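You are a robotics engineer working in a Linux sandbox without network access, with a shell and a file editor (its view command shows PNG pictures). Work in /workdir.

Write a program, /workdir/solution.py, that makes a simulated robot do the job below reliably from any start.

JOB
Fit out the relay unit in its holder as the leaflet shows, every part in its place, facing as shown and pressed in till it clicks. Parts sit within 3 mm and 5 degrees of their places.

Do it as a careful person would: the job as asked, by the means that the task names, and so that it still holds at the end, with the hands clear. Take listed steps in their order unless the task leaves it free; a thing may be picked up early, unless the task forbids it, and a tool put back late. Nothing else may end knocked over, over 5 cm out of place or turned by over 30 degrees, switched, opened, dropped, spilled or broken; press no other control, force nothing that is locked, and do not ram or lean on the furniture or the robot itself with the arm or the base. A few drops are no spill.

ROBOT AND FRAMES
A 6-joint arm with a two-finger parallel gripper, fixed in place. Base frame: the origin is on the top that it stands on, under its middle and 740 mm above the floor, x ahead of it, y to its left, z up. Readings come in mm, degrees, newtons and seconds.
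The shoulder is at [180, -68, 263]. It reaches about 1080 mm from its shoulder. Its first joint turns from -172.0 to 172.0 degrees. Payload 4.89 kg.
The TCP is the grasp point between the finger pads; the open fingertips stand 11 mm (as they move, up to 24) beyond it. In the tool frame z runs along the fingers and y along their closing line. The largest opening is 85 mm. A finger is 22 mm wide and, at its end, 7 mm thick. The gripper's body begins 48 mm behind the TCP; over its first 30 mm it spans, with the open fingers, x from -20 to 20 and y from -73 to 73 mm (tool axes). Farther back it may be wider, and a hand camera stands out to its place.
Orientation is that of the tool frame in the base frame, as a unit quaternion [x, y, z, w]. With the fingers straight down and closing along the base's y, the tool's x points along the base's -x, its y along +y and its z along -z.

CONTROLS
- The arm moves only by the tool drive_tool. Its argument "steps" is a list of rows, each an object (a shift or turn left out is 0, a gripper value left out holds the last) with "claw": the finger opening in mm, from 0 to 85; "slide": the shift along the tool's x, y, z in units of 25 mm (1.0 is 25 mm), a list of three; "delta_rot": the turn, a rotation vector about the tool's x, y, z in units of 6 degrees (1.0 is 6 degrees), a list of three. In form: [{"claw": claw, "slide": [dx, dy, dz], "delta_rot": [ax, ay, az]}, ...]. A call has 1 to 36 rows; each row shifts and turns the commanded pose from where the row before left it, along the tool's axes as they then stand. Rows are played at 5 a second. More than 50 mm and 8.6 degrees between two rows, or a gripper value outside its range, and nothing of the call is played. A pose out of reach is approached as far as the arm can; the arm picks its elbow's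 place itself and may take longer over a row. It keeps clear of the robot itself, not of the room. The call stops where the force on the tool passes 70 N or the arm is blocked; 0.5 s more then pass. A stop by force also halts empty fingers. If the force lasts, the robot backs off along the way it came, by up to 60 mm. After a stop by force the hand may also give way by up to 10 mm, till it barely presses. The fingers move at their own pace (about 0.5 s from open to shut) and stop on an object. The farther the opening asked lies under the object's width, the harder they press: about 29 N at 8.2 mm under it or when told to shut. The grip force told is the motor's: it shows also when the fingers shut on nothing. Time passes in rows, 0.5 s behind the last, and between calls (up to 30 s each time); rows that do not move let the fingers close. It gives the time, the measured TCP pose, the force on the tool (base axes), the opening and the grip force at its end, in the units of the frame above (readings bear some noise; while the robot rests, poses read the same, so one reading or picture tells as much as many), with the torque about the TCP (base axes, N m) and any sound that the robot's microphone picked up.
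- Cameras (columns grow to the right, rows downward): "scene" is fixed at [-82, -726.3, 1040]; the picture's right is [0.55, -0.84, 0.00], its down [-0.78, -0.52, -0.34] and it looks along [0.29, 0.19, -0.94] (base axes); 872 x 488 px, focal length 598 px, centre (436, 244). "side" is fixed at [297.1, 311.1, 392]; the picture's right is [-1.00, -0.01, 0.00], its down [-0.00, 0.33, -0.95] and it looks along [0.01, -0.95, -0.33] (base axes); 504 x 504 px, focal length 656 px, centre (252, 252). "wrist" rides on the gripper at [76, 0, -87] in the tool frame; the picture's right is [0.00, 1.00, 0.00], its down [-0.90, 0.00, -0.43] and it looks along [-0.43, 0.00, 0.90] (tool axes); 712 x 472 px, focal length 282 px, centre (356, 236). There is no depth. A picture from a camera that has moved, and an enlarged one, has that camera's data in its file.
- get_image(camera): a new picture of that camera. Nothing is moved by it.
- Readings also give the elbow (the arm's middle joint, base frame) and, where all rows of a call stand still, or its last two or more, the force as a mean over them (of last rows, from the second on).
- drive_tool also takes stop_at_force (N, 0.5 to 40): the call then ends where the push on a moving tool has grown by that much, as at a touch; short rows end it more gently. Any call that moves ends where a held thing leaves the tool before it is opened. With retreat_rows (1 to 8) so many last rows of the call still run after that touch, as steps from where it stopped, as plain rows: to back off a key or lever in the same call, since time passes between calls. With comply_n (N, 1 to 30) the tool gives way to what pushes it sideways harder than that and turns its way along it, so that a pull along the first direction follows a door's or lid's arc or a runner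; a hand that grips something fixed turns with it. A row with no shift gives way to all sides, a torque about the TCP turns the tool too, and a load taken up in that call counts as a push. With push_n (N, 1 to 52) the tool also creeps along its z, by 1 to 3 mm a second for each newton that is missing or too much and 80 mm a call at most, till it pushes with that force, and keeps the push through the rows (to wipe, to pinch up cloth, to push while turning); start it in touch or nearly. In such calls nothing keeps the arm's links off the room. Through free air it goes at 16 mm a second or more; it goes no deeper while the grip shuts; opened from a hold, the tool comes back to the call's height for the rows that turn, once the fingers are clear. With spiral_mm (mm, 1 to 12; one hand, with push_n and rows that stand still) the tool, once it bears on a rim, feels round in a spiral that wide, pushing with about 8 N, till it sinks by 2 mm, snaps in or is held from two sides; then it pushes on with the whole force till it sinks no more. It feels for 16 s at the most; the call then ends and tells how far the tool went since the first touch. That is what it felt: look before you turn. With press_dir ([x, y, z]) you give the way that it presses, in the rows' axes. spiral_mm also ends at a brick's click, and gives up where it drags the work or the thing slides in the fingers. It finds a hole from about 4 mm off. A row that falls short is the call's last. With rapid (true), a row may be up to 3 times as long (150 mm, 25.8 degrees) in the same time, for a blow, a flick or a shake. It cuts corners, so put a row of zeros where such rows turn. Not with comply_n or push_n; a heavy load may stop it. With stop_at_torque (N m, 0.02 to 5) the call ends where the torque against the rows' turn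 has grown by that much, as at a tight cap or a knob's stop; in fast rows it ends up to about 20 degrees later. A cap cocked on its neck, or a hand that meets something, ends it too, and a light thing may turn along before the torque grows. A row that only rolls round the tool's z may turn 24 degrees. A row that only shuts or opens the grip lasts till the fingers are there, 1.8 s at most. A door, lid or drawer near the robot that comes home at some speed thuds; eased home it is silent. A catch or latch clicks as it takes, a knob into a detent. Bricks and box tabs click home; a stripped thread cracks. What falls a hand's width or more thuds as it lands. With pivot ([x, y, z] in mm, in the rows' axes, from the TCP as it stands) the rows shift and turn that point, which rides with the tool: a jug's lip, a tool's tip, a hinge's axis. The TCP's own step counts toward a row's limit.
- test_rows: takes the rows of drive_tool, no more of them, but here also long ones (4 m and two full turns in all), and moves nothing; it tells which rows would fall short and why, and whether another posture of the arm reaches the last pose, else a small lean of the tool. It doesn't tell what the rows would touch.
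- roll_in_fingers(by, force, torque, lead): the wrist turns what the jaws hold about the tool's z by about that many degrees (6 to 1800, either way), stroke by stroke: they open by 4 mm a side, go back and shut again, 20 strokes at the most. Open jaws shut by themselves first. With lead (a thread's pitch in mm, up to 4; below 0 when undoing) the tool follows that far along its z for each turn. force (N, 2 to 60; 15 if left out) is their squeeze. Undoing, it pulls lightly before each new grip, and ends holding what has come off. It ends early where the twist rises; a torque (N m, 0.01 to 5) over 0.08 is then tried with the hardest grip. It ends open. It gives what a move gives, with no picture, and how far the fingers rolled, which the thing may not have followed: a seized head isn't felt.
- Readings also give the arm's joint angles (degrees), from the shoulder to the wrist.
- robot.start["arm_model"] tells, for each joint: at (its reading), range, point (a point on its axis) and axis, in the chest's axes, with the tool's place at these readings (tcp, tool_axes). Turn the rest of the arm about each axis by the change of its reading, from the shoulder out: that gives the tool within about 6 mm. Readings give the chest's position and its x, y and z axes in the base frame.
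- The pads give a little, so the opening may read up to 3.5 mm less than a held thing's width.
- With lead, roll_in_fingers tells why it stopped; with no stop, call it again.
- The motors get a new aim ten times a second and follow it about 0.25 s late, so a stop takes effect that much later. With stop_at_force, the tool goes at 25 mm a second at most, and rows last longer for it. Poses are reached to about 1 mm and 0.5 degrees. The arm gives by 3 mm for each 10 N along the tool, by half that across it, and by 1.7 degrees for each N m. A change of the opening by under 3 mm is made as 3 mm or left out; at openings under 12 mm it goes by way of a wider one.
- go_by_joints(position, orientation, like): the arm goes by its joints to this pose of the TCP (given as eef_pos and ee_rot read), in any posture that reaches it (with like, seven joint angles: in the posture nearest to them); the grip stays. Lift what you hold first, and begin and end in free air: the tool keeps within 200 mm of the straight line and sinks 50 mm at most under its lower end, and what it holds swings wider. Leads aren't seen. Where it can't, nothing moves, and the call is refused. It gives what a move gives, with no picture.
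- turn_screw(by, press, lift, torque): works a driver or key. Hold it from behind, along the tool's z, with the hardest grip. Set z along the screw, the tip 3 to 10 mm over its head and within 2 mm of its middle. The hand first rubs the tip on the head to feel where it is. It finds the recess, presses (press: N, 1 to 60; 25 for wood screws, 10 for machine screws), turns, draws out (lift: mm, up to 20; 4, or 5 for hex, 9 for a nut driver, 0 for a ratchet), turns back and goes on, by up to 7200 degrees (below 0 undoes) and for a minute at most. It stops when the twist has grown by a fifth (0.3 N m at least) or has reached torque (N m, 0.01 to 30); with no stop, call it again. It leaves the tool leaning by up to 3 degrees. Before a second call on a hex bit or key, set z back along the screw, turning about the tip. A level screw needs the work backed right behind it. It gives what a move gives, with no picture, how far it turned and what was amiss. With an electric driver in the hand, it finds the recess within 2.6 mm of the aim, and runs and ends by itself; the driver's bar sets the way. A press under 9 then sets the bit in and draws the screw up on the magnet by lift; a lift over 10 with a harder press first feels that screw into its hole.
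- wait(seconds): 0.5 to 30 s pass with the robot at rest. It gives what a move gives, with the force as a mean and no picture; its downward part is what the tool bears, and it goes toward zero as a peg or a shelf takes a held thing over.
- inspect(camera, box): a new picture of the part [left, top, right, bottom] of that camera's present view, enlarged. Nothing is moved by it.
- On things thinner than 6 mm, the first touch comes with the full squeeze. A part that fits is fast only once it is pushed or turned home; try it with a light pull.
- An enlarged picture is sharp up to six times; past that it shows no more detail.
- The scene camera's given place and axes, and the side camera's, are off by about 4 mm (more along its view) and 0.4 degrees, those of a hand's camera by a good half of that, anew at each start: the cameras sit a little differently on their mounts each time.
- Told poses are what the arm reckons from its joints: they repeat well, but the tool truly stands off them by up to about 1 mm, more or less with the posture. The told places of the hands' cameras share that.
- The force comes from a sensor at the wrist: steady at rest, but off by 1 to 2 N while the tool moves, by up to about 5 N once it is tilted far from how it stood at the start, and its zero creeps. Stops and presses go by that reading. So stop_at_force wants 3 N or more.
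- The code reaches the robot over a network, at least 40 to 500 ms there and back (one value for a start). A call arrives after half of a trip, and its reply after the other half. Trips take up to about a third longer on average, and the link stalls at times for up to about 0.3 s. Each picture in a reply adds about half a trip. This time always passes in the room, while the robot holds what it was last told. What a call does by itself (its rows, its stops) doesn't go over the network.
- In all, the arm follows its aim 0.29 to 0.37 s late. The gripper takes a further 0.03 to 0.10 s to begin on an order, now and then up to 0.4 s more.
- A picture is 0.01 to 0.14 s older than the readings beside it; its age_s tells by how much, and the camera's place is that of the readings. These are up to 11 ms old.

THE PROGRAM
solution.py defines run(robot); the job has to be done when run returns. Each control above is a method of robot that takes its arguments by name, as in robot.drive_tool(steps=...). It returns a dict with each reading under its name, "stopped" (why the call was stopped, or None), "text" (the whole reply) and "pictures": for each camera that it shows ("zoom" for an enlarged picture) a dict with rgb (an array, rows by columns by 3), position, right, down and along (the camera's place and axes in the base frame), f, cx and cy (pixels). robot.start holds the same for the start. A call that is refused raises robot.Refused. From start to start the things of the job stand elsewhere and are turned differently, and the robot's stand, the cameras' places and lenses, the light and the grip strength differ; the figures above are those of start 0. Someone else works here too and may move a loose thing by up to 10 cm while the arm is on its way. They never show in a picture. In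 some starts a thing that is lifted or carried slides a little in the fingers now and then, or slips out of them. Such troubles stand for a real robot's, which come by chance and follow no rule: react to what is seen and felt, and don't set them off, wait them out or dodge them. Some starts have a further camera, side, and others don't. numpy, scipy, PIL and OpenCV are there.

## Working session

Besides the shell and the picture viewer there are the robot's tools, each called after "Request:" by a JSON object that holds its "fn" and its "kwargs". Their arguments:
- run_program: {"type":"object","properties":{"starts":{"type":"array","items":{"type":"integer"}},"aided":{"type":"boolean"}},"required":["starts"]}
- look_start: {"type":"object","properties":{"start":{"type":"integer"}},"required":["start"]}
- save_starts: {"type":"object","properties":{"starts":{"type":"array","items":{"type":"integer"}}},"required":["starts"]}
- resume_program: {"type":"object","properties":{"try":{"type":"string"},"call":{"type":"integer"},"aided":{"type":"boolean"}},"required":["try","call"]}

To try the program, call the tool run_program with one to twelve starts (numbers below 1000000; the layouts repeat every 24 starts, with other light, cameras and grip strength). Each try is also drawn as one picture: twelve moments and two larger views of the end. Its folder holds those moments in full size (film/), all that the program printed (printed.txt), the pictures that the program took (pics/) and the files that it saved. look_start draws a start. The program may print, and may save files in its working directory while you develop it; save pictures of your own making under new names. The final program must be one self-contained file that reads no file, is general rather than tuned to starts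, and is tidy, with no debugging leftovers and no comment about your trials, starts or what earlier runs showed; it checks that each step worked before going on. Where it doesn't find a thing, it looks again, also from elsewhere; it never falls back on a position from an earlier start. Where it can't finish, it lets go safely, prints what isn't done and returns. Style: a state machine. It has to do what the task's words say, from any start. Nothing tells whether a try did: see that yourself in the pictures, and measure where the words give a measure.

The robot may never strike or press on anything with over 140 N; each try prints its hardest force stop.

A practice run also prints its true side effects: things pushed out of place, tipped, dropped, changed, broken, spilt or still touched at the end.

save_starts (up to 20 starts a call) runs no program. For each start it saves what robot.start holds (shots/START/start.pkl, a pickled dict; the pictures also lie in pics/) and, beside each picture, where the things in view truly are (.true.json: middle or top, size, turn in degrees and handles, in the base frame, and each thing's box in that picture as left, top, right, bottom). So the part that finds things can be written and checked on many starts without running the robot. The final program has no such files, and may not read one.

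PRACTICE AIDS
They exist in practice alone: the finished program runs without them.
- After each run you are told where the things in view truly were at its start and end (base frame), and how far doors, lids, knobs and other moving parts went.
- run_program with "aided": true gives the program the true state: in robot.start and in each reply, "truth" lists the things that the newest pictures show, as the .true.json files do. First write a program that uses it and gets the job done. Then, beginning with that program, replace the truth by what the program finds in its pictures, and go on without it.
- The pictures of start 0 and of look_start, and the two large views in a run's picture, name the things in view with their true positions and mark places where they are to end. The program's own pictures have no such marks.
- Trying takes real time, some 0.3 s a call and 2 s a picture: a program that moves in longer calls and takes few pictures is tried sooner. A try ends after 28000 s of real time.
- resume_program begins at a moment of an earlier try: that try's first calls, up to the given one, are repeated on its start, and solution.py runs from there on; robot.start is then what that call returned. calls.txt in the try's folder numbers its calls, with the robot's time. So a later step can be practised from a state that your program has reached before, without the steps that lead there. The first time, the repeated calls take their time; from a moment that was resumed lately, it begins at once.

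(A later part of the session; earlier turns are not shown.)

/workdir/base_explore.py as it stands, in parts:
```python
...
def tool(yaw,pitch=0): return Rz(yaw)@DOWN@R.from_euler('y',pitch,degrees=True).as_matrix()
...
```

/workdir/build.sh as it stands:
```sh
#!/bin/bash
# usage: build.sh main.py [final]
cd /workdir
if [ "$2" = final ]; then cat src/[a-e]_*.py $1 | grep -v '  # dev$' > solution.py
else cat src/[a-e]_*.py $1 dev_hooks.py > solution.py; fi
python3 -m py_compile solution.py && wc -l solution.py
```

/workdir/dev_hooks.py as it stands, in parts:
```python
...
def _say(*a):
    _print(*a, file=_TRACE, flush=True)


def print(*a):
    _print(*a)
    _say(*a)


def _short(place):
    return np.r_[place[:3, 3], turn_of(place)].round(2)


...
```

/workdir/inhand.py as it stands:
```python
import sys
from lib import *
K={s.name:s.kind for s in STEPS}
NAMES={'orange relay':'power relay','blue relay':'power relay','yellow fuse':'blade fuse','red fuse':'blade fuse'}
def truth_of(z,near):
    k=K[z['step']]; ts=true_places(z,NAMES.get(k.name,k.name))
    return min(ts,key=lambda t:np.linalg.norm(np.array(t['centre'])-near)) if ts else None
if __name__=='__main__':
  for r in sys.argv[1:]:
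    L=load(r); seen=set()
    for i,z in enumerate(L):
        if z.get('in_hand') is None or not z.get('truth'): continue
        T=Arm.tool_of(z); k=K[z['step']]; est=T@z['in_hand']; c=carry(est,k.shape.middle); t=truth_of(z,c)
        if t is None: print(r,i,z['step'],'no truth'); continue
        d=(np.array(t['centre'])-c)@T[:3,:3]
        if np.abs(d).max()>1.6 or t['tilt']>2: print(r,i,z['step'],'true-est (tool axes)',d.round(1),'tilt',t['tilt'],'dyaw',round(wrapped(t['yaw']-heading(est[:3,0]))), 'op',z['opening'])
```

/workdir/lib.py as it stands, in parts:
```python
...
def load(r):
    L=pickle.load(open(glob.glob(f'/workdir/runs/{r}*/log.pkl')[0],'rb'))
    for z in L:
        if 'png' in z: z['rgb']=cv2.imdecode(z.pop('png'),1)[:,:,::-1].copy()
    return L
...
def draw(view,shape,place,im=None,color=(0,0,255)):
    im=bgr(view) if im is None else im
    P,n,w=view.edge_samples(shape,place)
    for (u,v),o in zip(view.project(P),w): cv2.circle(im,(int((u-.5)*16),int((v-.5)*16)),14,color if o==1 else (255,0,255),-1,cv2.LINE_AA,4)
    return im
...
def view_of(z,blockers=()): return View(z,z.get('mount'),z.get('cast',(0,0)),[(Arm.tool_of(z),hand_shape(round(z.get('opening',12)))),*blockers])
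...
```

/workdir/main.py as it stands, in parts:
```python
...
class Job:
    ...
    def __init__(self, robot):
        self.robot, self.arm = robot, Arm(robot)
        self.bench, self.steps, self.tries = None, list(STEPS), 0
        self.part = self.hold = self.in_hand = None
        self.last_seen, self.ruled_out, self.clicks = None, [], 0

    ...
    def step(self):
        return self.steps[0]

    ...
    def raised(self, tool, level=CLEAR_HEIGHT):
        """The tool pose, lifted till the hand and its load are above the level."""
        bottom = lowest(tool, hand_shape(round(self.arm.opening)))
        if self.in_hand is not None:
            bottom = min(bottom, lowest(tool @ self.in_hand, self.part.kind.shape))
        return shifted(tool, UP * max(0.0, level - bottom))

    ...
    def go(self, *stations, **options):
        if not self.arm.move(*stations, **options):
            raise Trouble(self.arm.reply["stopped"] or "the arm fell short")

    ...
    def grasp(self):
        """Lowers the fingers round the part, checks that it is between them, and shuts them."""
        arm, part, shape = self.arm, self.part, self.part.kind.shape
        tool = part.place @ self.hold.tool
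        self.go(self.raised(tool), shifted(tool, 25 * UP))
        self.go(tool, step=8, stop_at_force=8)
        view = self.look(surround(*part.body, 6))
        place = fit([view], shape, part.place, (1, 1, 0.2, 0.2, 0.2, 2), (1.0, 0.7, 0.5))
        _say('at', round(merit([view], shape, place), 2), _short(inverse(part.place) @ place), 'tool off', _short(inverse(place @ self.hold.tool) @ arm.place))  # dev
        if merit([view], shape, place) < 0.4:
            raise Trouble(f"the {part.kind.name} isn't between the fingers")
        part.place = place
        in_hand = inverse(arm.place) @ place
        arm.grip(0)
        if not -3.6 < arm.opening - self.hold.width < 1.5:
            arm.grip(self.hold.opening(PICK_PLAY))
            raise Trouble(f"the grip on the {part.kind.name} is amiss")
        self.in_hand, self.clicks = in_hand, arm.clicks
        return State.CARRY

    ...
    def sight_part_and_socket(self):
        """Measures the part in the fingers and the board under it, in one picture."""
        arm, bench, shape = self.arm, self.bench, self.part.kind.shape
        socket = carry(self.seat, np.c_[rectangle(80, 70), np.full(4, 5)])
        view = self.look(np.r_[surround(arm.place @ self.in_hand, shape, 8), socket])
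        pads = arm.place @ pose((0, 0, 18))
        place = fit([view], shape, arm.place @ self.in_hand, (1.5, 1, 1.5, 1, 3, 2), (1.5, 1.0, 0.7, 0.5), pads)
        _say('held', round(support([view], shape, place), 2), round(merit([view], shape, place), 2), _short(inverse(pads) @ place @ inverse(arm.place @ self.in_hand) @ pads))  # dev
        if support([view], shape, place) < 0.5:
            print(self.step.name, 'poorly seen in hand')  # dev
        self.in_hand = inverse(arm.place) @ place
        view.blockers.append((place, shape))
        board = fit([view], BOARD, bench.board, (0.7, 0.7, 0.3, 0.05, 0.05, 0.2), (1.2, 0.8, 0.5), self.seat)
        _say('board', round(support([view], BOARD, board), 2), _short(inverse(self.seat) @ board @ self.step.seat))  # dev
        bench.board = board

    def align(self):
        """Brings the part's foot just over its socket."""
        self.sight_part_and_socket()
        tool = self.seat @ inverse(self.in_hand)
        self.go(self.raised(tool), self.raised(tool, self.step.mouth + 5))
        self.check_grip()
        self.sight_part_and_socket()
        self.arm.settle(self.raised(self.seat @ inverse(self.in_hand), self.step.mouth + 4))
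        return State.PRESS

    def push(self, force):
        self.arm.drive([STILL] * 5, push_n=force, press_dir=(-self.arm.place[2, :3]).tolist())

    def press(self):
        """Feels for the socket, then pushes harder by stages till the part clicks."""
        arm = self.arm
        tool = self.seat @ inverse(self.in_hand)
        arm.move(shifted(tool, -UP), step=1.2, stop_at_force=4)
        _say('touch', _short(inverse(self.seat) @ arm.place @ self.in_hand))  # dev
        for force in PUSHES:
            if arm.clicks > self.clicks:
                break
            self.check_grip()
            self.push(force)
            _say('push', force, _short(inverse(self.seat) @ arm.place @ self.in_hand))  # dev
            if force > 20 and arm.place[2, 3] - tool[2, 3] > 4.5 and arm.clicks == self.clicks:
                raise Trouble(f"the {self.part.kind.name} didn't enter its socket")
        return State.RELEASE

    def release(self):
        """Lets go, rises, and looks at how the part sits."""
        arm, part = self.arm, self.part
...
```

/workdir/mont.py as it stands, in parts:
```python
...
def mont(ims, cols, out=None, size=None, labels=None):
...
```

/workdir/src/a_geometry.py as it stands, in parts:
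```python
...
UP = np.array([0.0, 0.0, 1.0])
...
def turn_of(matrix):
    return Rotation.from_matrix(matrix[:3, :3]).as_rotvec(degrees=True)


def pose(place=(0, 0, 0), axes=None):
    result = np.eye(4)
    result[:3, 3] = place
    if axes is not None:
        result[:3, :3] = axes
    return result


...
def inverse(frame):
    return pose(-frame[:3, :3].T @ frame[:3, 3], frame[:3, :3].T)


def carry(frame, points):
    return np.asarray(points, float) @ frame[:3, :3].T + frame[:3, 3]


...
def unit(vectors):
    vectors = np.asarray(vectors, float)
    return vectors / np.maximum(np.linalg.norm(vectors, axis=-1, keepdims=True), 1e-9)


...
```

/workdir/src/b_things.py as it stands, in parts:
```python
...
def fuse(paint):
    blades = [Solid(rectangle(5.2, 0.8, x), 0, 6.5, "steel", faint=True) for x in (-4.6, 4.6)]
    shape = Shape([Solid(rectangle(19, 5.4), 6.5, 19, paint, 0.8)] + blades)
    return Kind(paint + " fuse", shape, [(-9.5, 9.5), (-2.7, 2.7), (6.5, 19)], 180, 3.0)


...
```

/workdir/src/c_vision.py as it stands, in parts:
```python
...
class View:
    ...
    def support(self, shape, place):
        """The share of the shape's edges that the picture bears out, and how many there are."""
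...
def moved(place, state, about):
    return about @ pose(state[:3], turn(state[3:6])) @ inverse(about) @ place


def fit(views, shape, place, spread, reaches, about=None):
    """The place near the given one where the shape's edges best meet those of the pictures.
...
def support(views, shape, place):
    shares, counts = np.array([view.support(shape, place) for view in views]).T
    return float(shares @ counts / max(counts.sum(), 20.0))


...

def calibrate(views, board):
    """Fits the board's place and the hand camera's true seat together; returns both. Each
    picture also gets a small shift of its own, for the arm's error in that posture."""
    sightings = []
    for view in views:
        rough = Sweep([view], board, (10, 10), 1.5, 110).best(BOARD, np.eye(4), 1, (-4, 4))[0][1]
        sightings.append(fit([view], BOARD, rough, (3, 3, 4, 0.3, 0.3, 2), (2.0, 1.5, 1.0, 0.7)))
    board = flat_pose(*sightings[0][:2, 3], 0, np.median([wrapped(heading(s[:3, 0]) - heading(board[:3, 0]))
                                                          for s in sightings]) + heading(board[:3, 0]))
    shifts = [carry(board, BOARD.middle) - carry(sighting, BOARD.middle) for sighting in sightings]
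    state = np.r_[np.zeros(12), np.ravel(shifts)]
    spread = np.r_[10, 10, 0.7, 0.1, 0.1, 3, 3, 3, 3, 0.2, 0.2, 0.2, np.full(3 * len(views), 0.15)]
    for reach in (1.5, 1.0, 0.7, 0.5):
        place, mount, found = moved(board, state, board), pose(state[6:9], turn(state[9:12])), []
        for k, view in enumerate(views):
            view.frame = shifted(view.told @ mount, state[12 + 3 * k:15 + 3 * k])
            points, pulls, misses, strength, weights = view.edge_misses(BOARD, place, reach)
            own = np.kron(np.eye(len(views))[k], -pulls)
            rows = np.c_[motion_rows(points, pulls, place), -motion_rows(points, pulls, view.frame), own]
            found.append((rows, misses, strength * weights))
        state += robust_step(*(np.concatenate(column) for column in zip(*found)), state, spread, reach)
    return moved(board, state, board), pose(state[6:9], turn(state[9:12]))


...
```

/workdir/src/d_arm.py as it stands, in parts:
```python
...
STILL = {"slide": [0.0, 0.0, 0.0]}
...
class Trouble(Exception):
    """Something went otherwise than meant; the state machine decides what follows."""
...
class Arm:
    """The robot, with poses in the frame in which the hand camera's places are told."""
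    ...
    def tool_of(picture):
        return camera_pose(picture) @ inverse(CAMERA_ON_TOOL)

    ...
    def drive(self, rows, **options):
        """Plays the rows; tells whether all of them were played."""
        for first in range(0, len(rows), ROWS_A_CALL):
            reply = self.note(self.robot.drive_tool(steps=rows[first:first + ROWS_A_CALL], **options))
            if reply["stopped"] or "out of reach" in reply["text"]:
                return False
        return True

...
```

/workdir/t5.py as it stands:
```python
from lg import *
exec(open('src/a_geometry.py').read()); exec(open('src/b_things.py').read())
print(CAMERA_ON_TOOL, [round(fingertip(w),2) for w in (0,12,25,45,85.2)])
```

```bash
cd /workdir; python3 - <<'E'
p='src/c_vision.py'; s=open(p).read()
s=s.replace('''def calibrate(views''','''def find_in_hand(view, shape, tool, gripped):
    """The support and place of a held shape that was at 'gripped' on the tool. Between the
    pads it may have sagged and tilted, and, less likely, have slid sideways."""
    closing = tool[:3, 1]
    level = unit(np.cross(closing, UP))
    pads = pose(carry(tool, (0, 0, 18)), np.c_[level, closing, np.cross(level, closing)])
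    options = []
    for grid, enough in ((([0], range(0, 8), (0, -5, 5)), 0.75), ((range(-4, 5, 2), range(-2, 16, 2), range(-36, 37, 6)), 0)):
        for aside, sag, tilt in product(*grid):
            guess = moved(tool @ gripped, np.array([aside, 0, -sag, 0, tilt, 0]), pads)
            place = fit([view], shape, guess, (0.08, 0.7, 1.0, 0.7, 1.5, 1.5), (1.0, 0.6), pads)
            share = support([view], shape, place)
            options.append((share - 0.025 * abs(aside) - 0.004 * abs(sag) - 0.004 * abs(tilt), share, place))
        _, share, place = max(options, key=lambda option: option[0])
        if share > enough:
            break
    return share, place


def calibrate(views''')
open(p,'w').write(s)
p='src/b_things.py'; s=open(p).read()
s=s.replace('paint, 0.8)] + blades)','paint, 0.8)] + blades, spacing=0.5)')
open(p,'w').write(s)
E
cat > t17.py <<'E'
import sys
from inhand import *
ims=[];lab=[]
for r in sys.argv[1:]:
    L=load(r); g=None
    for i,z in enumerate(L):
        if z.get('in_hand') is None: g=None; continue
        if g is None: g=z['in_hand']
        if i>65 and r=='014_start1': continue
        T=Arm.tool_of(z); k=K[z['step']]; v=view_of(z); t0=time.time()
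        m,p=find_in_hand(v,k.shape,T,g); dt=time.time()-t0
        c=carry(p,k.shape.middle); t=truth_of(z,c); c0=carry(T@g,k.shape.middle)
        print(r[-2:],i,z['step'],round(m,2),'slid',((c-c0)@T[:3,:3]).round(1),(turn_of(p@inverse(T@g))@T[:3,:3]).round(1),'true-est',t and (np.array(t['centre'])-c).round(1),'tilt',t and t['tilt'],round(dt,1))
        if m<0.75: ims.append(draw(v,k.shape,p)[100:,156:556]); lab.append(f'{i} {z["step"]}')
if ims: mont(ims[:12],4,'v/a.png',450,lab)
E
python3 t17.py 014_start1 014_start2 | awk 'NR%2==1 || /F|X2|rails/'
```

```text
t1 12 K1 0.94 slid [ 0.   0.2 -0.1] [-0.7  0.1  0.2] true-est [-1.3  0.6 -0.7] tilt 1 0.2
t1 17 K2 0.93 slid [0.  0.1 0.1] [ 0.  -0.   0.3] true-est [-1.4 -0.4 -0.4] tilt 0 0.2
t1 22 K3 0.99 slid [-0.   0.1  0.2] [-0.1 -0.2 -0.1] true-est [-1.3 -0.3 -0.4] tilt 0 0.2
t1 27 K4 0.92 slid [ 0.  -0.4 -0. ] [ 0.5 -0.  -0.3] true-est [-1.2  0.1 -0.4] tilt 1 0.2
t1 32 U1 0.82 slid [0.8 0.1 1.9] [0.5 2.8 0.7] true-est [-0.5 -0.8 -0.8] tilt 3 0.3
t1 37 F1 0.77 slid [0.4 0.  2.6] [-0.   0.7 -0. ] true-est [-1.5 -0.5 -0.2] tilt 0 0.2
t1 38 F1 0.78 slid [ 0.4 -0.   2.6] [-0.   0.9  0. ] true-est [-0.7 -0.5  0.5] tilt 0 0.2
t1 42 F2 0.79 slid [-0.   0.3 -0.2] [ 0.  -0.3  0.3] true-est [-0.8  0.5 -0. ] tilt 1 0.2
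t1 43 F2 0.8 slid [-0.1  0.  -0.1] [-0.  -0.5  0.1] true-est [-0.3  0.1  1. ] tilt 1 0.2
t1 47 B1 0.83 slid [-0.1 -0.3  0.2] [ 0.2 -1.1  0.3] true-est [-1.4 -0.1 -0.1] tilt 1 0.2
t1 52 U2 0.94 slid [-0.   0.3 -0. ] [-0.2 -0.1  0.1] true-est [-1.5 -0.2  0.5] tilt 1 0.7
t1 57 X1 0.86 slid [ 0.1  0.1 -0.1] [0.2 0.4 1. ] true-est [-0.4 -0.1  0.1] tilt 1 0.2
t1 62 X2 0.86 slid [ 0.6 -0.   2.4] [ 0.3  1.  -0.1] true-est [-0.7  0.6 -0.4] tilt 0 0.2
t1 63 X2 0.88 slid [ 0.6 -0.   2.4] [-0.1  0.9 -0.4] true-est [-1.1  0.5 -0.2] tilt 1 0.2
t1 64 X2 0.81 slid [ 0.6 -0.1  2.4] [ 0.   1.  -0.4] true-est [-1.4  0.5 -0.3] tilt 2 0.2
t1 65 X2 0.79 slid [ 2.  -0.1 -0.1] [0.2 0.1 0.5] true-est [-0.9 -0.8 -2.3] tilt 1 4.0
t2 12 K1 0.96 slid [-0.   0.1 -0. ] [-0.3  0.1 -0. ] true-est [-0.4  1.3 -0.2] tilt 0 0.2
t2 17 K2 0.93 slid [-0.1  0.5 -0.1] [-0.2  0.9  0.3] true-est [-0.4  1.4 -0.2] tilt 1 0.2
t2 22 K3 0.97 slid [ 0.2 -0.4 -0.6] [-0.  -0.3  0.1] true-est [-0.5  1.  -0.9] tilt 0 0.2
t2 27 K4 0.97 slid [ 0.  0. -0.] [0.1 0.2 0.2] true-est [-0.7  1.2 -0.4] tilt 0 0.2
t2 32 U1 0.74 slid [ 0.  -0.2 -0.9] [0.2 1.  0.7] true-est [-0.3  0.1 -0.1] tilt 0 4.9
t2 37 F1 0.74 slid [ 0.1 -0.3  1.5] [ 0.1  1.5 -0.1] true-est [-0.8  0.7 -0.5] tilt 1 3.3
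t2 38 F1 0.81 slid [ 0.  -0.4  1.8] [ 0.1  0.1 -0. ] true-est [-0.6  0.1  0.2] tilt 2 0.2
t2 42 F2 0.77 slid [-0.  -0.3  0.2] [ 0.1 -0.2 -0.1] true-est [-0.6  1.3  0.4] tilt 1 0.2
t2 43 F2 0.72 slid [-0.   0.2  0.2] [-0.1 -0.2  0.1] true-est [-1.3  0.5  0.3] tilt 1 3.8
t2 49 B1 0.91 slid [-0.1 -0.1  0. ] [ 0.1 -0.3 -0.1] true-est [-0.3  1.2 -0.3] tilt 1 0.3
t2 54 U2 0.93 slid [0.  0.  0.1] [-0.3 -0.1 -0.1] true-est [-0.   1.   0.3] tilt 1 0.4
t2 59 X1 0.86 slid [ 0.1 -0.1  0.1] [0.2 0.3 0.2] true-est [-0.1  1.9  0.1] tilt 1 0.1
t2 64 X2 0.77 slid [ 0.1 -0.1 -0. ] [ 0.2  0.4 -0.2] true-est [-0.3  1.7  0.2] tilt 0 0.1
t2 65 X2 0.78 slid [ 0.  -0.1 -0. ] [ 0.   0.1 -0.2] true-est [-0.1  1.6  0.5] tilt 1 0.2
t2 69 X3 0.86 slid [ 0.1 -0.7  0.4] [ 0.5  0.8 -1.3] true-est [-0.7  1.9  1.1] tilt 1 0.2
t2 74 rails 0.58 slid [ 0.1 -0.2  0. ] [-0.2  0.2  0.1] true-est [-0.1 -0.   0.1] tilt 0 5.1
t2 75 rails 0.57 slid [ 0.1 -0.2 -0.1] [-0.2  0.4  0. ] true-est [-0.9 -0.   0.2] tilt 1 7.9
```

View /workdir/v/a.png

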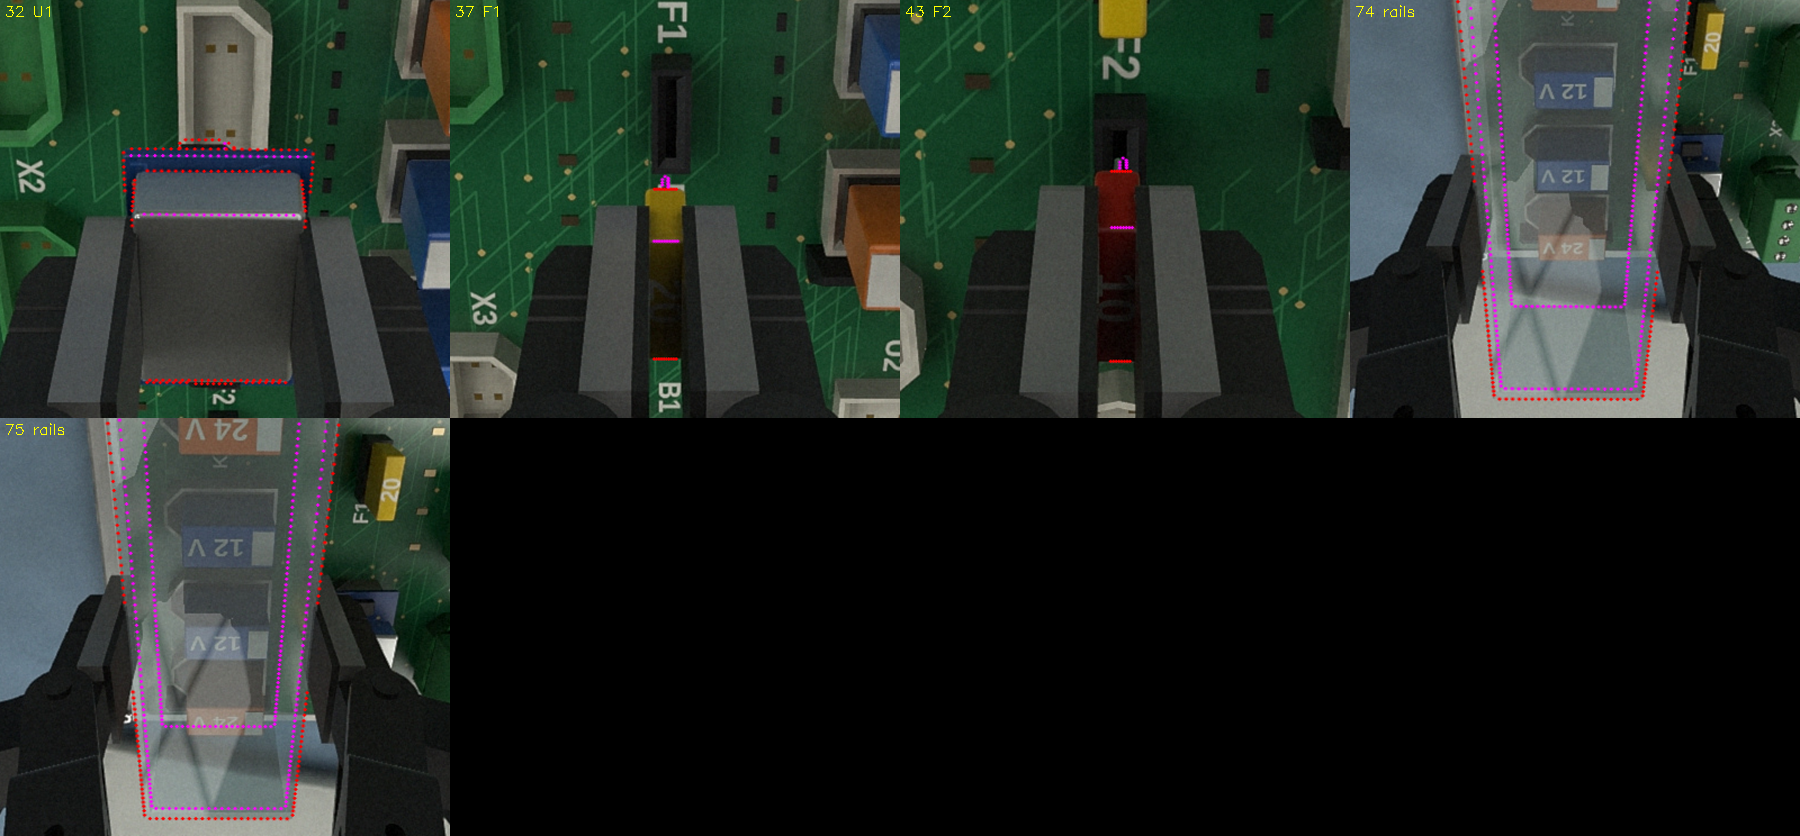

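```bash
cd /workdir; python3 - <<'E'
p='src/c_vision.py'; s=open(p).read()
s=s.replace("(0, -5, 5)), 0.75)","(0, -5, 5)), 0.55)").replace("0.025 * abs(aside)","0.04 * abs(aside)")
open(p,'w').write(s)
p='main.py'; s=open(p).read()
a=s.index("        pads = arm.place @ pose((0, 0, 18))"); b=s.index("        self.in_hand = inverse(arm.place) @ place\n        view.blockers")
s=s[:a]+'''        share, place = find_in_hand(view, shape, arm.place, self.gripped)
        _say('held', round(share, 2), (carry(inverse(arm.place) @ place, shape.middle) - carry(self.gripped, shape.middle)).round(1), turn_of(inverse(arm.place) @ place @ inverse(self.gripped)).round(1))  # dev
        if share < 0.5:  # dev
            print(self.step.name, 'poorly seen in hand')  # dev
'''+s[b:]
s=s.replace("self.in_hand, self.clicks = in_hand, arm.clicks","self.in_hand, self.gripped, self.clicks = in_hand, in_hand, arm.clicks")
s=s.replace("self.part = self.hold = self.in_hand = None","self.part = self.hold = self.in_hand = self.gripped = None")
s=s.replace("self.go(self.raised(tool), self.raised(tool, self.step.mouth + 5))","self.go(self.raised(tool), self.raised(tool, self.step.mouth + 8), step=15)")
s=s.replace('''    def push(self, force):
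        self.arm.drive([STILL] * 5, push_n=force, press_dir=(-self.arm.place[2, :3]).tolist())''','''    def push(self, force, **options):
        self.arm.drive([STILL] * 5, push_n=force, press_dir=(-self.arm.place[2, :3]).tolist(), **options)''')
s=s.replace('''            if force > 20 and arm.place[2, 3] - tool[2, 3] > 4.5 and arm.clicks == self.clicks:
                raise Trouble(f"the {self.part.kind.name} didn't enter its socket")
''','''            if force > 20 and arm.place[2, 3] - tool[2, 3] > 4.5 and arm.clicks == self.clicks:
                self.push(force, spiral_mm=4)
                print(self.step.name, 'spiral', _short(inverse(self.seat) @ arm.place @ self.in_hand))  # dev
                if arm.place[2, 3] - tool[2, 3] > 4.5 and arm.clicks == self.clicks:
                    raise Trouble(f"the {self.part.kind.name} didn't enter its socket")
''')
open(p,'w').write(s)
E
./build.sh main.py
```

```text
1519 solution.py
```

Request:
{"fn": "run_program", "kwargs": {"starts": [3,4,5,6,9,12,17,20], "aided": true}}

```text
start 3: the program ran to its end; ended at 389 s after 279 calls; force stops 0; side effects: none; picture: runs/015_start3/film.png
truly, at the start (base frame, mm): power relay middle [230.0, -321.0, 18.0], turned -62.0 degrees; power relay middle [196.0, -238.0, 18.0], turned -78.0 degrees; power relay middle [295.0, -295.0, 18.0], turned -54.0 degrees; power relay middle [261.0, -212.0, 18.0], turned -73.0 degrees; blade fuse middle [153.0, -855.0, 17.0], turned -77.0 degrees; blade fuse middle [164.0, -903.0, 17.0], turned -77.0 degrees; terminal block middle [204.0, -822.0, 16.0], turned -69.0 degrees; terminal block middle [225.0, -909.0, 16.0], turned -83.0 degrees; supply block middle [258.0, -809.0, 16.0], turned -85.0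 degrees; processor module middle [277.0, -892.0, 13.0], turned -72.0 degrees; heat sink middle [308.0, -797.0, 17.0], turned -65.0 degrees; buzzer middle [328.0, -880.0, 14.0], turned -77.0 degrees; relay guard middle [349.0, -224.0, 21.0], turned -66.0 degrees; relay unit middle [273.0, -550.0, 18.0], turned -90.0 degrees; relay kit tray middle [283.0, -252.0, 6.0], turned -68.0 degrees; leaflet middle [555.0, -623.0, 133.0], turned -94.0 degrees
truly, at the end (base frame, mm): power relay middle [309.0, -471.0, 35.0], turned -90.0 degrees; power relay middle [309.0, -535.0, 34.0], turned -90.0 degrees; power relay middle [309.0, -503.0, 34.0], turned -90.0 degrees; power relay middle [309.0, -567.0, 34.0], turned -90.0 degrees; blade fuse middle [263.0, -584.0, 30.0], turned -90.0 degrees; blade fuse middle [263.0, -548.0, 30.0], turned -90.0 degrees; terminal block middle [226.0, -475.0, 33.0], turned -90.0 degrees; terminal block middle [226.0, -530.0, 33.0], turned -90.0 degrees; supply block middle [225.0, -610.0, 33.0], turned -90.0 degrees; processor module middle [262.0, -486.0, 29.0], turned -90.0 degrees; heat sink middle [308.0, -627.0, 34.0], turned -90.0 degrees; buzzer middle [262.0, -632.0, 30.0], turned -88.0 degrees; relay guard middle [309.0, -519.0, 36.0], turned -90.0 degrees; relay unit middle [273.0, -550.0, 18.0], turned -90.0 degrees; leaflet middle [555.0, -623.0, 133.0], turned -94.0 degrees; relay kit tray middle [283.0, -252.0, 6.0], turned -68.0 degrees

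start 4: the program ran to its end; ended at 410 s after 275 calls; force stops 0; side effects: none; picture: runs/015_start4/film.png
truly, at the start (base frame, mm): power relay middle [169.0, -339.0, 18.0], turned -70.0 degrees; power relay middle [147.0, -252.0, 18.0], turned -86.0 degrees; power relay middle [237.0, -322.0, 18.0], turned -62.0 degrees; power relay middle [215.0, -235.0, 18.0], turned -81.0 degrees; blade fuse middle [116.0, -836.0, 17.0], turned -74.0 degrees; blade fuse middle [130.0, -885.0, 17.0], turned -74.0 degrees; terminal block middle [167.0, -802.0, 16.0], turned -66.0 degrees; terminal block middle [191.0, -888.0, 16.0], turned -80.0 degrees; supply block middle [220.0, -787.0, 16.0], turned -82.0 degrees; processor module middle [243.0, -869.0, 13.0], turned -69.0 degrees; heat sink middle [270.0, -773.0, 17.0], turned -62.0 degrees; buzzer middle [293.0, -855.0, 14.0], turned -74.0 degrees; relay guard middle [301.0, -260.0, 21.0], turned -74.0 degrees; relay unit middle [273.0, -550.0, 18.0], turned -90.0 degrees; relay kit tray middle [231.0, -277.0, 6.0], turned -76.0 degrees; small parts tray middle [200.0, -839.0, 6.0], turned -74.0 degrees
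truly, at the end (base frame, mm): power relay middle [310.0, -470.0, 34.0], turned -90.0 degrees; power relay middle [310.0, -534.0, 34.0], turned -90.0 degrees; power relay middle [310.0, -502.0, 34.0], turned -90.0 degrees; power relay middle [309.0, -566.0, 34.0], turned -89.0 degrees; blade fuse middle [263.0, -584.0, 30.0], turned -90.0 degrees; blade fuse middle [263.0, -548.0, 30.0], turned -91.0 degrees; terminal block middle [227.0, -475.0, 33.0], turned -89.0 degrees; terminal block middle [227.0, -530.0, 33.0], turned -90.0 degrees; supply block middle [226.0, -610.0, 33.0], turned -90.0 degrees; processor module middle [263.0, -486.0, 29.0], turned -90.0 degrees; heat sink middle [309.0, -626.0, 34.0], turned -90.0 degrees; buzzer middle [263.0, -632.0, 30.0], turned -90.0 degrees; relay guard middle [310.0, -518.0, 36.0], turned -90.0 degrees; relay unit middle [273.0, -550.0, 18.0], turned -90.0 degrees; leaflet middle [580.0, -605.0, 133.0], turned -89.0 degrees; relay kit tray middle [231.0, -277.0, 6.0], turned -76.0 degrees

start 5: the program ran to its end; ended at 204 s after 140 calls; force stops 0; side effects: none; picture: runs/015_start5/film.png
truly, at the start (base frame, mm): power relay middle [206.0, -339.0, 18.0], turned -66.0 degrees; power relay middle [178.0, -254.0, 18.0], turned -82.0 degrees; power relay middle [273.0, -317.0, 18.0], turned -58.0 degrees; power relay middle [244.0, -232.0, 18.0], turned -77.0 degrees; blade fuse middle [204.0, -806.0, 17.0], turned -113.0 degrees; blade fuse middle [185.0, -852.0, 17.0], turned -113.0 degrees; terminal block middle [266.0, -811.0, 16.0], turned -105.0 degrees; terminal block middle [230.0, -893.0, 16.0], turned -119.0 degrees; supply block middle [316.0, -833.0, 16.0], turned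 -121.0 degrees; processor module middle [282.0, -911.0, 13.0], turned -108.0 degrees; heat sink middle [364.0, -853.0, 17.0], turned -101.0 degrees; buzzer middle [330.0, -931.0, 14.0], turned -113.0 degrees; relay guard middle [332.0, -250.0, 21.0], turned -70.0 degrees; relay unit middle [273.0, -550.0, 18.0], turned -90.0 degrees; relay kit tray middle [263.0, -273.0, 6.0], turned -72.0 degrees
truly, at the end (base frame, mm): power relay middle [309.0, -470.0, 34.0], turned -90.0 degrees; power relay middle [309.0, -534.0, 34.0], turned -90.0 degrees; power relay middle [309.0, -502.0, 34.0], turned -91.0 degrees; power relay middle [309.0, -566.0, 34.0], turned -90.0 degrees; blade fuse middle [204.0, -806.0, 17.0], turned -113.0 degrees; blade fuse middle [163.0, -890.0, 7.0], turned 170.0 degrees; terminal block middle [266.0, -811.0, 16.0], turned -105.0 degrees; terminal block middle [297.0, -900.0, 12.0], turned -109.0 degrees; supply block middle [316.0, -833.0, 16.0], turned -121.0 degrees; processor module middle [262.0, -487.0, 29.0], turned -90.0 degrees; heat sink middle [364.0, -853.0, 17.0], turned -101.0 degrees; buzzer middle [330.0, -931.0, 14.0], turned -113.0 degrees; relay guard middle [332.0, -250.0, 21.0], turned -70.0 degrees; fuse stand middle [195.0, -829.0, 9.0], turned -113.0 degrees; small parts tray middle [268.0, -861.0, 6.0], turned -113.0 degrees; relay unit middle [273.0, -550.0, 18.0], turned -90.0 degrees
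F1, carry: stopped in row 5: the held thing left the tool; the commanded pose is now the measured one
F1, recover: the yellow fuse slipped from the fingers
F1, choose: no way to grasp the yellow fuse
Not done: yellow fuse at F1, red fuse at F2, buzzer at B1, heat sink at U2, terminal block at X1, terminal block at X2, supply block at X3, relay guard at rails

start 6: the program ran to its end; ended at 380 s after 273 calls; force stops 0; side effects: none; picture: runs/015_start6/film.png
truly, at the start (base frame, mm): power relay middle [159.0, -309.0, 18.0], turned -91.0 degrees; power relay middle [169.0, -220.0, 18.0], turned -107.0 degrees; power relay middle [228.0, -317.0, 18.0], turned -83.0 degrees; power relay middle [239.0, -228.0, 18.0], turned -102.0 degrees; blade fuse middle [215.0, -813.0, 17.0], turned -97.0 degrees; blade fuse middle [209.0, -862.0, 17.0], turned -97.0 degrees; terminal block middle [275.0, -799.0, 16.0], turned -89.0 degrees; terminal block middle [265.0, -889.0, 16.0], turned -103.0 degrees; supply block middle [330.0, -806.0, 16.0], turned -105.0 degrees; processor module middle [320.0, -890.0, 13.0], turned -92.0 degrees; heat sink middle [381.0, -812.0, 17.0], turned -85.0 degrees; buzzer middle [372.0, -896.0, 14.0], turned -97.0 degrees; relay guard middle [310.0, -281.0, 21.0], turned -95.0 degrees; relay unit middle [273.0, -550.0, 18.0], turned -90.0 degrees; relay kit tray middle [239.0, -273.0, 6.0], turned -97.0 degrees; fuse stand middle [212.0, -838.0, 9.0], turned -97.0 degrees
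truly, at the end (base frame, mm): power relay middle [309.0, -470.0, 34.0], turned -90.0 degrees; power relay middle [309.0, -534.0, 34.0], turned -91.0 degrees; power relay middle [309.0, -502.0, 34.0], turned -90.0 degrees; power relay middle [309.0, -566.0, 34.0], turned -91.0 degrees; blade fuse middle [263.0, -584.0, 30.0], turned -90.0 degrees; blade fuse middle [263.0, -548.0, 30.0], turned -90.0 degrees; terminal block middle [226.0, -475.0, 33.0], turned -90.0 degrees; terminal block middle [226.0, -530.0, 33.0], turned -89.0 degrees; supply block middle [226.0, -610.0, 33.0], turned -90.0 degrees; processor module middle [262.0, -486.0, 29.0], turned -90.0 degrees; heat sink middle [309.0, -626.0, 34.0], turned -90.0 degrees; buzzer middle [263.0, -632.0, 30.0], turned -91.0 degrees; relay guard middle [297.0, -254.0, 21.0], turned -94.0 degrees; relay kit tray middle [239.0, -273.0, 6.0], turned -97.0 degrees; relay unit middle [273.0, -550.0, 18.0], turned -90.0 degrees; leaflet middle [577.0, -670.0, 133.0], turned -92.0 degrees
rails, approach: the relay guard isn't where it was
rails, choose: no way to grasp the relay guard
Not done: relay guard at rails

start 9: the program ran to its end; ended at 422 s after 278 calls; force stops 0; side effects: none; picture: runs/015_start9/film.png
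truly, at the start (base frame, mm): power relay middle [169.0, -335.0, 18.0], turned -74.0 degrees; power relay middle [153.0, -246.0, 18.0], turned -90.0 degrees; power relay middle [238.0, -322.0, 18.0], turned -66.0 degrees; power relay middle [221.0, -234.0, 18.0], turned -85.0 degrees; blade fuse middle [220.0, -815.0, 17.0], turned -108.0 degrees; blade fuse middle [205.0, -862.0, 17.0], turned -108.0 degrees; terminal block middle [282.0, -814.0, 16.0], turned -100.0 degrees; terminal block middle [253.0, -899.0, 16.0], turned -114.0 degrees; supply block middle [334.0, -831.0, 16.0], turned -116.0 degrees; processor module middle [307.0, -912.0, 13.0], turned -103.0 degrees; heat sink middle [383.0, -847.0, 17.0], turned -96.0 degrees; buzzer middle [357.0, -928.0, 14.0], turned -108.0 degrees; relay guard middle [305.0, -264.0, 21.0], turned -78.0 degrees; relay unit middle [273.0, -550.0, 18.0], turned -90.0 degrees; relay kit tray middle [235.0, -277.0, 6.0], turned -80.0 degrees; leaflet middle [564.0, -454.0, 133.0], turned -90.0 degrees
truly, at the end (base frame, mm): power relay middle [309.0, -471.0, 34.0], turned -90.0 degrees; power relay middle [309.0, -535.0, 34.0], turned -91.0 degrees; power relay middle [309.0, -503.0, 34.0], turned -90.0 degrees; power relay middle [309.0, -567.0, 34.0], turned -90.0 degrees; blade fuse middle [263.0, -585.0, 30.0], turned -90.0 degrees; blade fuse middle [263.0, -549.0, 30.0], turned -91.0 degrees; terminal block middle [226.0, -475.0, 33.0], turned -90.0 degrees; terminal block middle [226.0, -530.0, 33.0], turned -90.0 degrees; supply block middle [226.0, -610.0, 33.0], turned -90.0 degrees; processor module middle [262.0, -487.0, 29.0], turned -91.0 degrees; heat sink middle [309.0, -627.0, 34.0], turned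 -90.0 degrees; buzzer middle [263.0, -633.0, 30.0], turned -90.0 degrees; relay guard middle [309.0, -519.0, 36.0], turned -90.0 degrees; relay unit middle [273.0, -551.0, 18.0], turned -90.0 degrees; leaflet middle [564.0, -454.0, 133.0], turned -90.0 degrees; relay kit tray middle [235.0, -277.0, 6.0], turned -80.0 degrees

start 12: the program ran to its end; ended at 407 s after 298 calls; force stops 0; side effects: none; picture: runs/015_start12/film.png
truly, at the start (base frame, mm): power relay middle [321.0, 182.0, 18.0], turned 18.0 degrees; power relay middle [233.0, 163.0, 18.0], turned 2.0 degrees; power relay middle [306.0, 250.0, 18.0], turned 26.0 degrees; power relay middle [218.0, 231.0, 18.0], turned 7.0 degrees; blade fuse middle [853.0, 156.0, 17.0], turned 12.0 degrees; blade fuse middle [902.0, 166.0, 17.0], turned 12.0 degrees; terminal block middle [822.0, 208.0, 16.0], turned 20.0 degrees; terminal block middle [910.0, 227.0, 16.0], turned 6.0 degrees; supply block middle [811.0, 262.0, 16.0], turned 4.0 degrees; processor module middle [894.0, 280.0, 13.0], turned 17.0 degrees; heat sink middle [800.0, 313.0, 17.0], turned 24.0 degrees; buzzer middle [883.0, 331.0, 14.0], turned 12.0 degrees; relay guard middle [246.0, 316.0, 21.0], turned 14.0 degrees; relay unit middle [550.0, 273.0, 18.0], turned 0.0 degrees; relay kit tray middle [261.0, 246.0, 6.0], turned 12.0 degrees; leaflet middle [606.0, 544.0, 133.0], turned -4.0 degrees
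truly, at the end (base frame, mm): power relay middle [471.0, 309.0, 34.0], turned 0.0 degrees; power relay middle [535.0, 309.0, 34.0], turned -1.0 degrees; power relay middle [503.0, 309.0, 34.0], turned 0.0 degrees; power relay middle [567.0, 309.0, 34.0], turned 0.0 degrees; blade fuse middle [585.0, 263.0, 30.0], turned 0.0 degrees; blade fuse middle [549.0, 263.0, 31.0], turned 0.0 degrees; terminal block middle [476.0, 226.0, 33.0], turned 0.0 degrees; terminal block middle [531.0, 226.0, 33.0], turned 0.0 degrees; supply block middle [611.0, 226.0, 33.0], turned 0.0 degrees; processor module middle [487.0, 262.0, 29.0], turned 0.0 degrees; heat sink middle [627.0, 309.0, 34.0], turned 0.0 degrees; buzzer middle [633.0, 263.0, 30.0], turned 1.0 degrees; relay guard middle [519.0, 309.0, 36.0], turned 0.0 degrees; relay unit middle [551.0, 273.0, 18.0], turned 0.0 degrees; leaflet middle [606.0, 544.0, 133.0], turned -4.0 degrees; relay kit tray middle [261.0, 246.0, 6.0], turned 12.0 degrees
B1, grasp: the buzzer isn't between the fingers
B1, approach: the buzzer isn't where it was

start 17: the program ran to its end; ended at 402 s after 268 calls; force stops 0; side effects: none; picture: runs/015_start17/film.png
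truly, at the start (base frame, mm): power relay middle [210.0, -339.0, 18.0], turned -79.0 degrees; power relay middle [202.0, -250.0, 18.0], turned -95.0 degrees; power relay middle [279.0, -334.0, 18.0], turned -71.0 degrees; power relay middle [272.0, -244.0, 18.0], turned -90.0 degrees; blade fuse middle [176.0, -842.0, 17.0], turned -97.0 degrees; blade fuse middle [170.0, -891.0, 17.0], turned -97.0 degrees; terminal block middle [236.0, -829.0, 16.0], turned -89.0 degrees; terminal block middle [226.0, -918.0, 16.0], turned -103.0 degrees; supply block middle [291.0, -835.0, 16.0], turned -105.0 degrees; processor module middle [281.0, -920.0, 13.0], turned -92.0 degrees; heat sink middle [343.0, -842.0, 17.0], turned -85.0 degrees; buzzer middle [332.0, -926.0, 14.0], turned -97.0 degrees; relay guard middle [352.0, -283.0, 21.0], turned -83.0 degrees
truly, at the end (base frame, mm): power relay middle [309.0, -520.0, 34.0], turned -90.0 degrees; power relay middle [309.0, -584.0, 34.0], turned -90.0 degrees; power relay middle [309.0, -552.0, 34.0], turned -90.0 degrees; power relay middle [310.0, -616.0, 34.0], turned -90.0 degrees; blade fuse middle [264.0, -634.0, 30.0], turned -90.0 degrees; blade fuse middle [263.0, -598.0, 30.0], turned -90.0 degrees; terminal block middle [226.0, -525.0, 33.0], turned -90.0 degrees; terminal block middle [226.0, -580.0, 33.0], turned -89.0 degrees; supply block middle [227.0, -660.0, 33.0], turned -89.0 degrees; processor module middle [262.0, -536.0, 29.0], turned -90.0 degrees; heat sink middle [310.0, -676.0, 34.0], turned -90.0 degrees; buzzer middle [264.0, -682.0, 30.0], turned -91.0 degrees; relay guard middle [352.0, -283.0, 21.0], turned -83.0 degrees; relay kit tray middle [281.0, -288.0, 6.0], turned -85.0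 degrees; leaflet middle [540.0, -562.0, 133.0], turned -89.0 degrees; relay unit middle [273.0, -600.0, 18.0], turned -90.0 degrees
rails, approach: the relay guard isn't where it was
rails, choose: no way to grasp the relay guard
Not done: relay guard at rails

start 20: the program ran to its end; ended at 498 s after 284 calls; force stops 0; side effects: none; picture: runs/015_start20/film.png
truly, at the start (base frame, mm): power relay middle [172.0, -321.0, 18.0], turned -77.0 degrees; power relay middle [161.0, -231.0, 18.0], turned -93.0 degrees; power relay middle [241.0, -312.0, 18.0], turned -69.0 degrees; power relay middle [231.0, -223.0, 18.0], turned -88.0 degrees; blade fuse middle [93.0, -832.0, 17.0], turned -92.0 degrees; blade fuse middle [92.0, -882.0, 17.0], turned -92.0 degrees; terminal block middle [152.0, -814.0, 16.0], turned -84.0 degrees; terminal block middle [149.0, -904.0, 16.0], turned -98.0 degrees; supply block middle [207.0, -815.0, 16.0], turned -100.0 degrees; processor module middle [205.0, -900.0, 13.0], turned -87.0 degrees; heat sink middle [259.0, -817.0, 17.0], turned -80.0 degrees; buzzer middle [257.0, -902.0, 14.0], turned -92.0 degrees; relay guard middle [312.0, -258.0, 21.0], turned -81.0 degrees
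truly, at the end (base frame, mm): power relay middle [259.0, -470.0, 34.0], turned -90.0 degrees; power relay middle [259.0, -534.0, 34.0], turned -90.0 degrees; power relay middle [259.0, -502.0, 34.0], turned -90.0 degrees; power relay middle [259.0, -566.0, 34.0], turned -90.0 degrees; blade fuse middle [213.0, -585.0, 30.0], turned -89.0 degrees; blade fuse middle [213.0, -549.0, 30.0], turned -90.0 degrees; terminal block middle [176.0, -476.0, 33.0], turned -90.0 degrees; terminal block middle [176.0, -531.0, 33.0], turned -90.0 degrees; supply block middle [176.0, -611.0, 33.0], turned -90.0 degrees; processor module middle [212.0, -487.0, 30.0], turned -90.0 degrees; heat sink middle [259.0, -626.0, 34.0], turned -90.0 degrees; buzzer middle [213.0, -633.0, 30.0], turned -90.0 degrees; relay guard middle [259.0, -518.0, 36.0], turned -90.0 degrees; relay unit middle [223.0, -551.0, 18.0], turned -90.0 degrees; leaflet middle [504.0, -572.0, 133.0], turned -89.0 degrees; relay kit tray middle [241.0, -267.0, 6.0], turned -83.0 degrees
```

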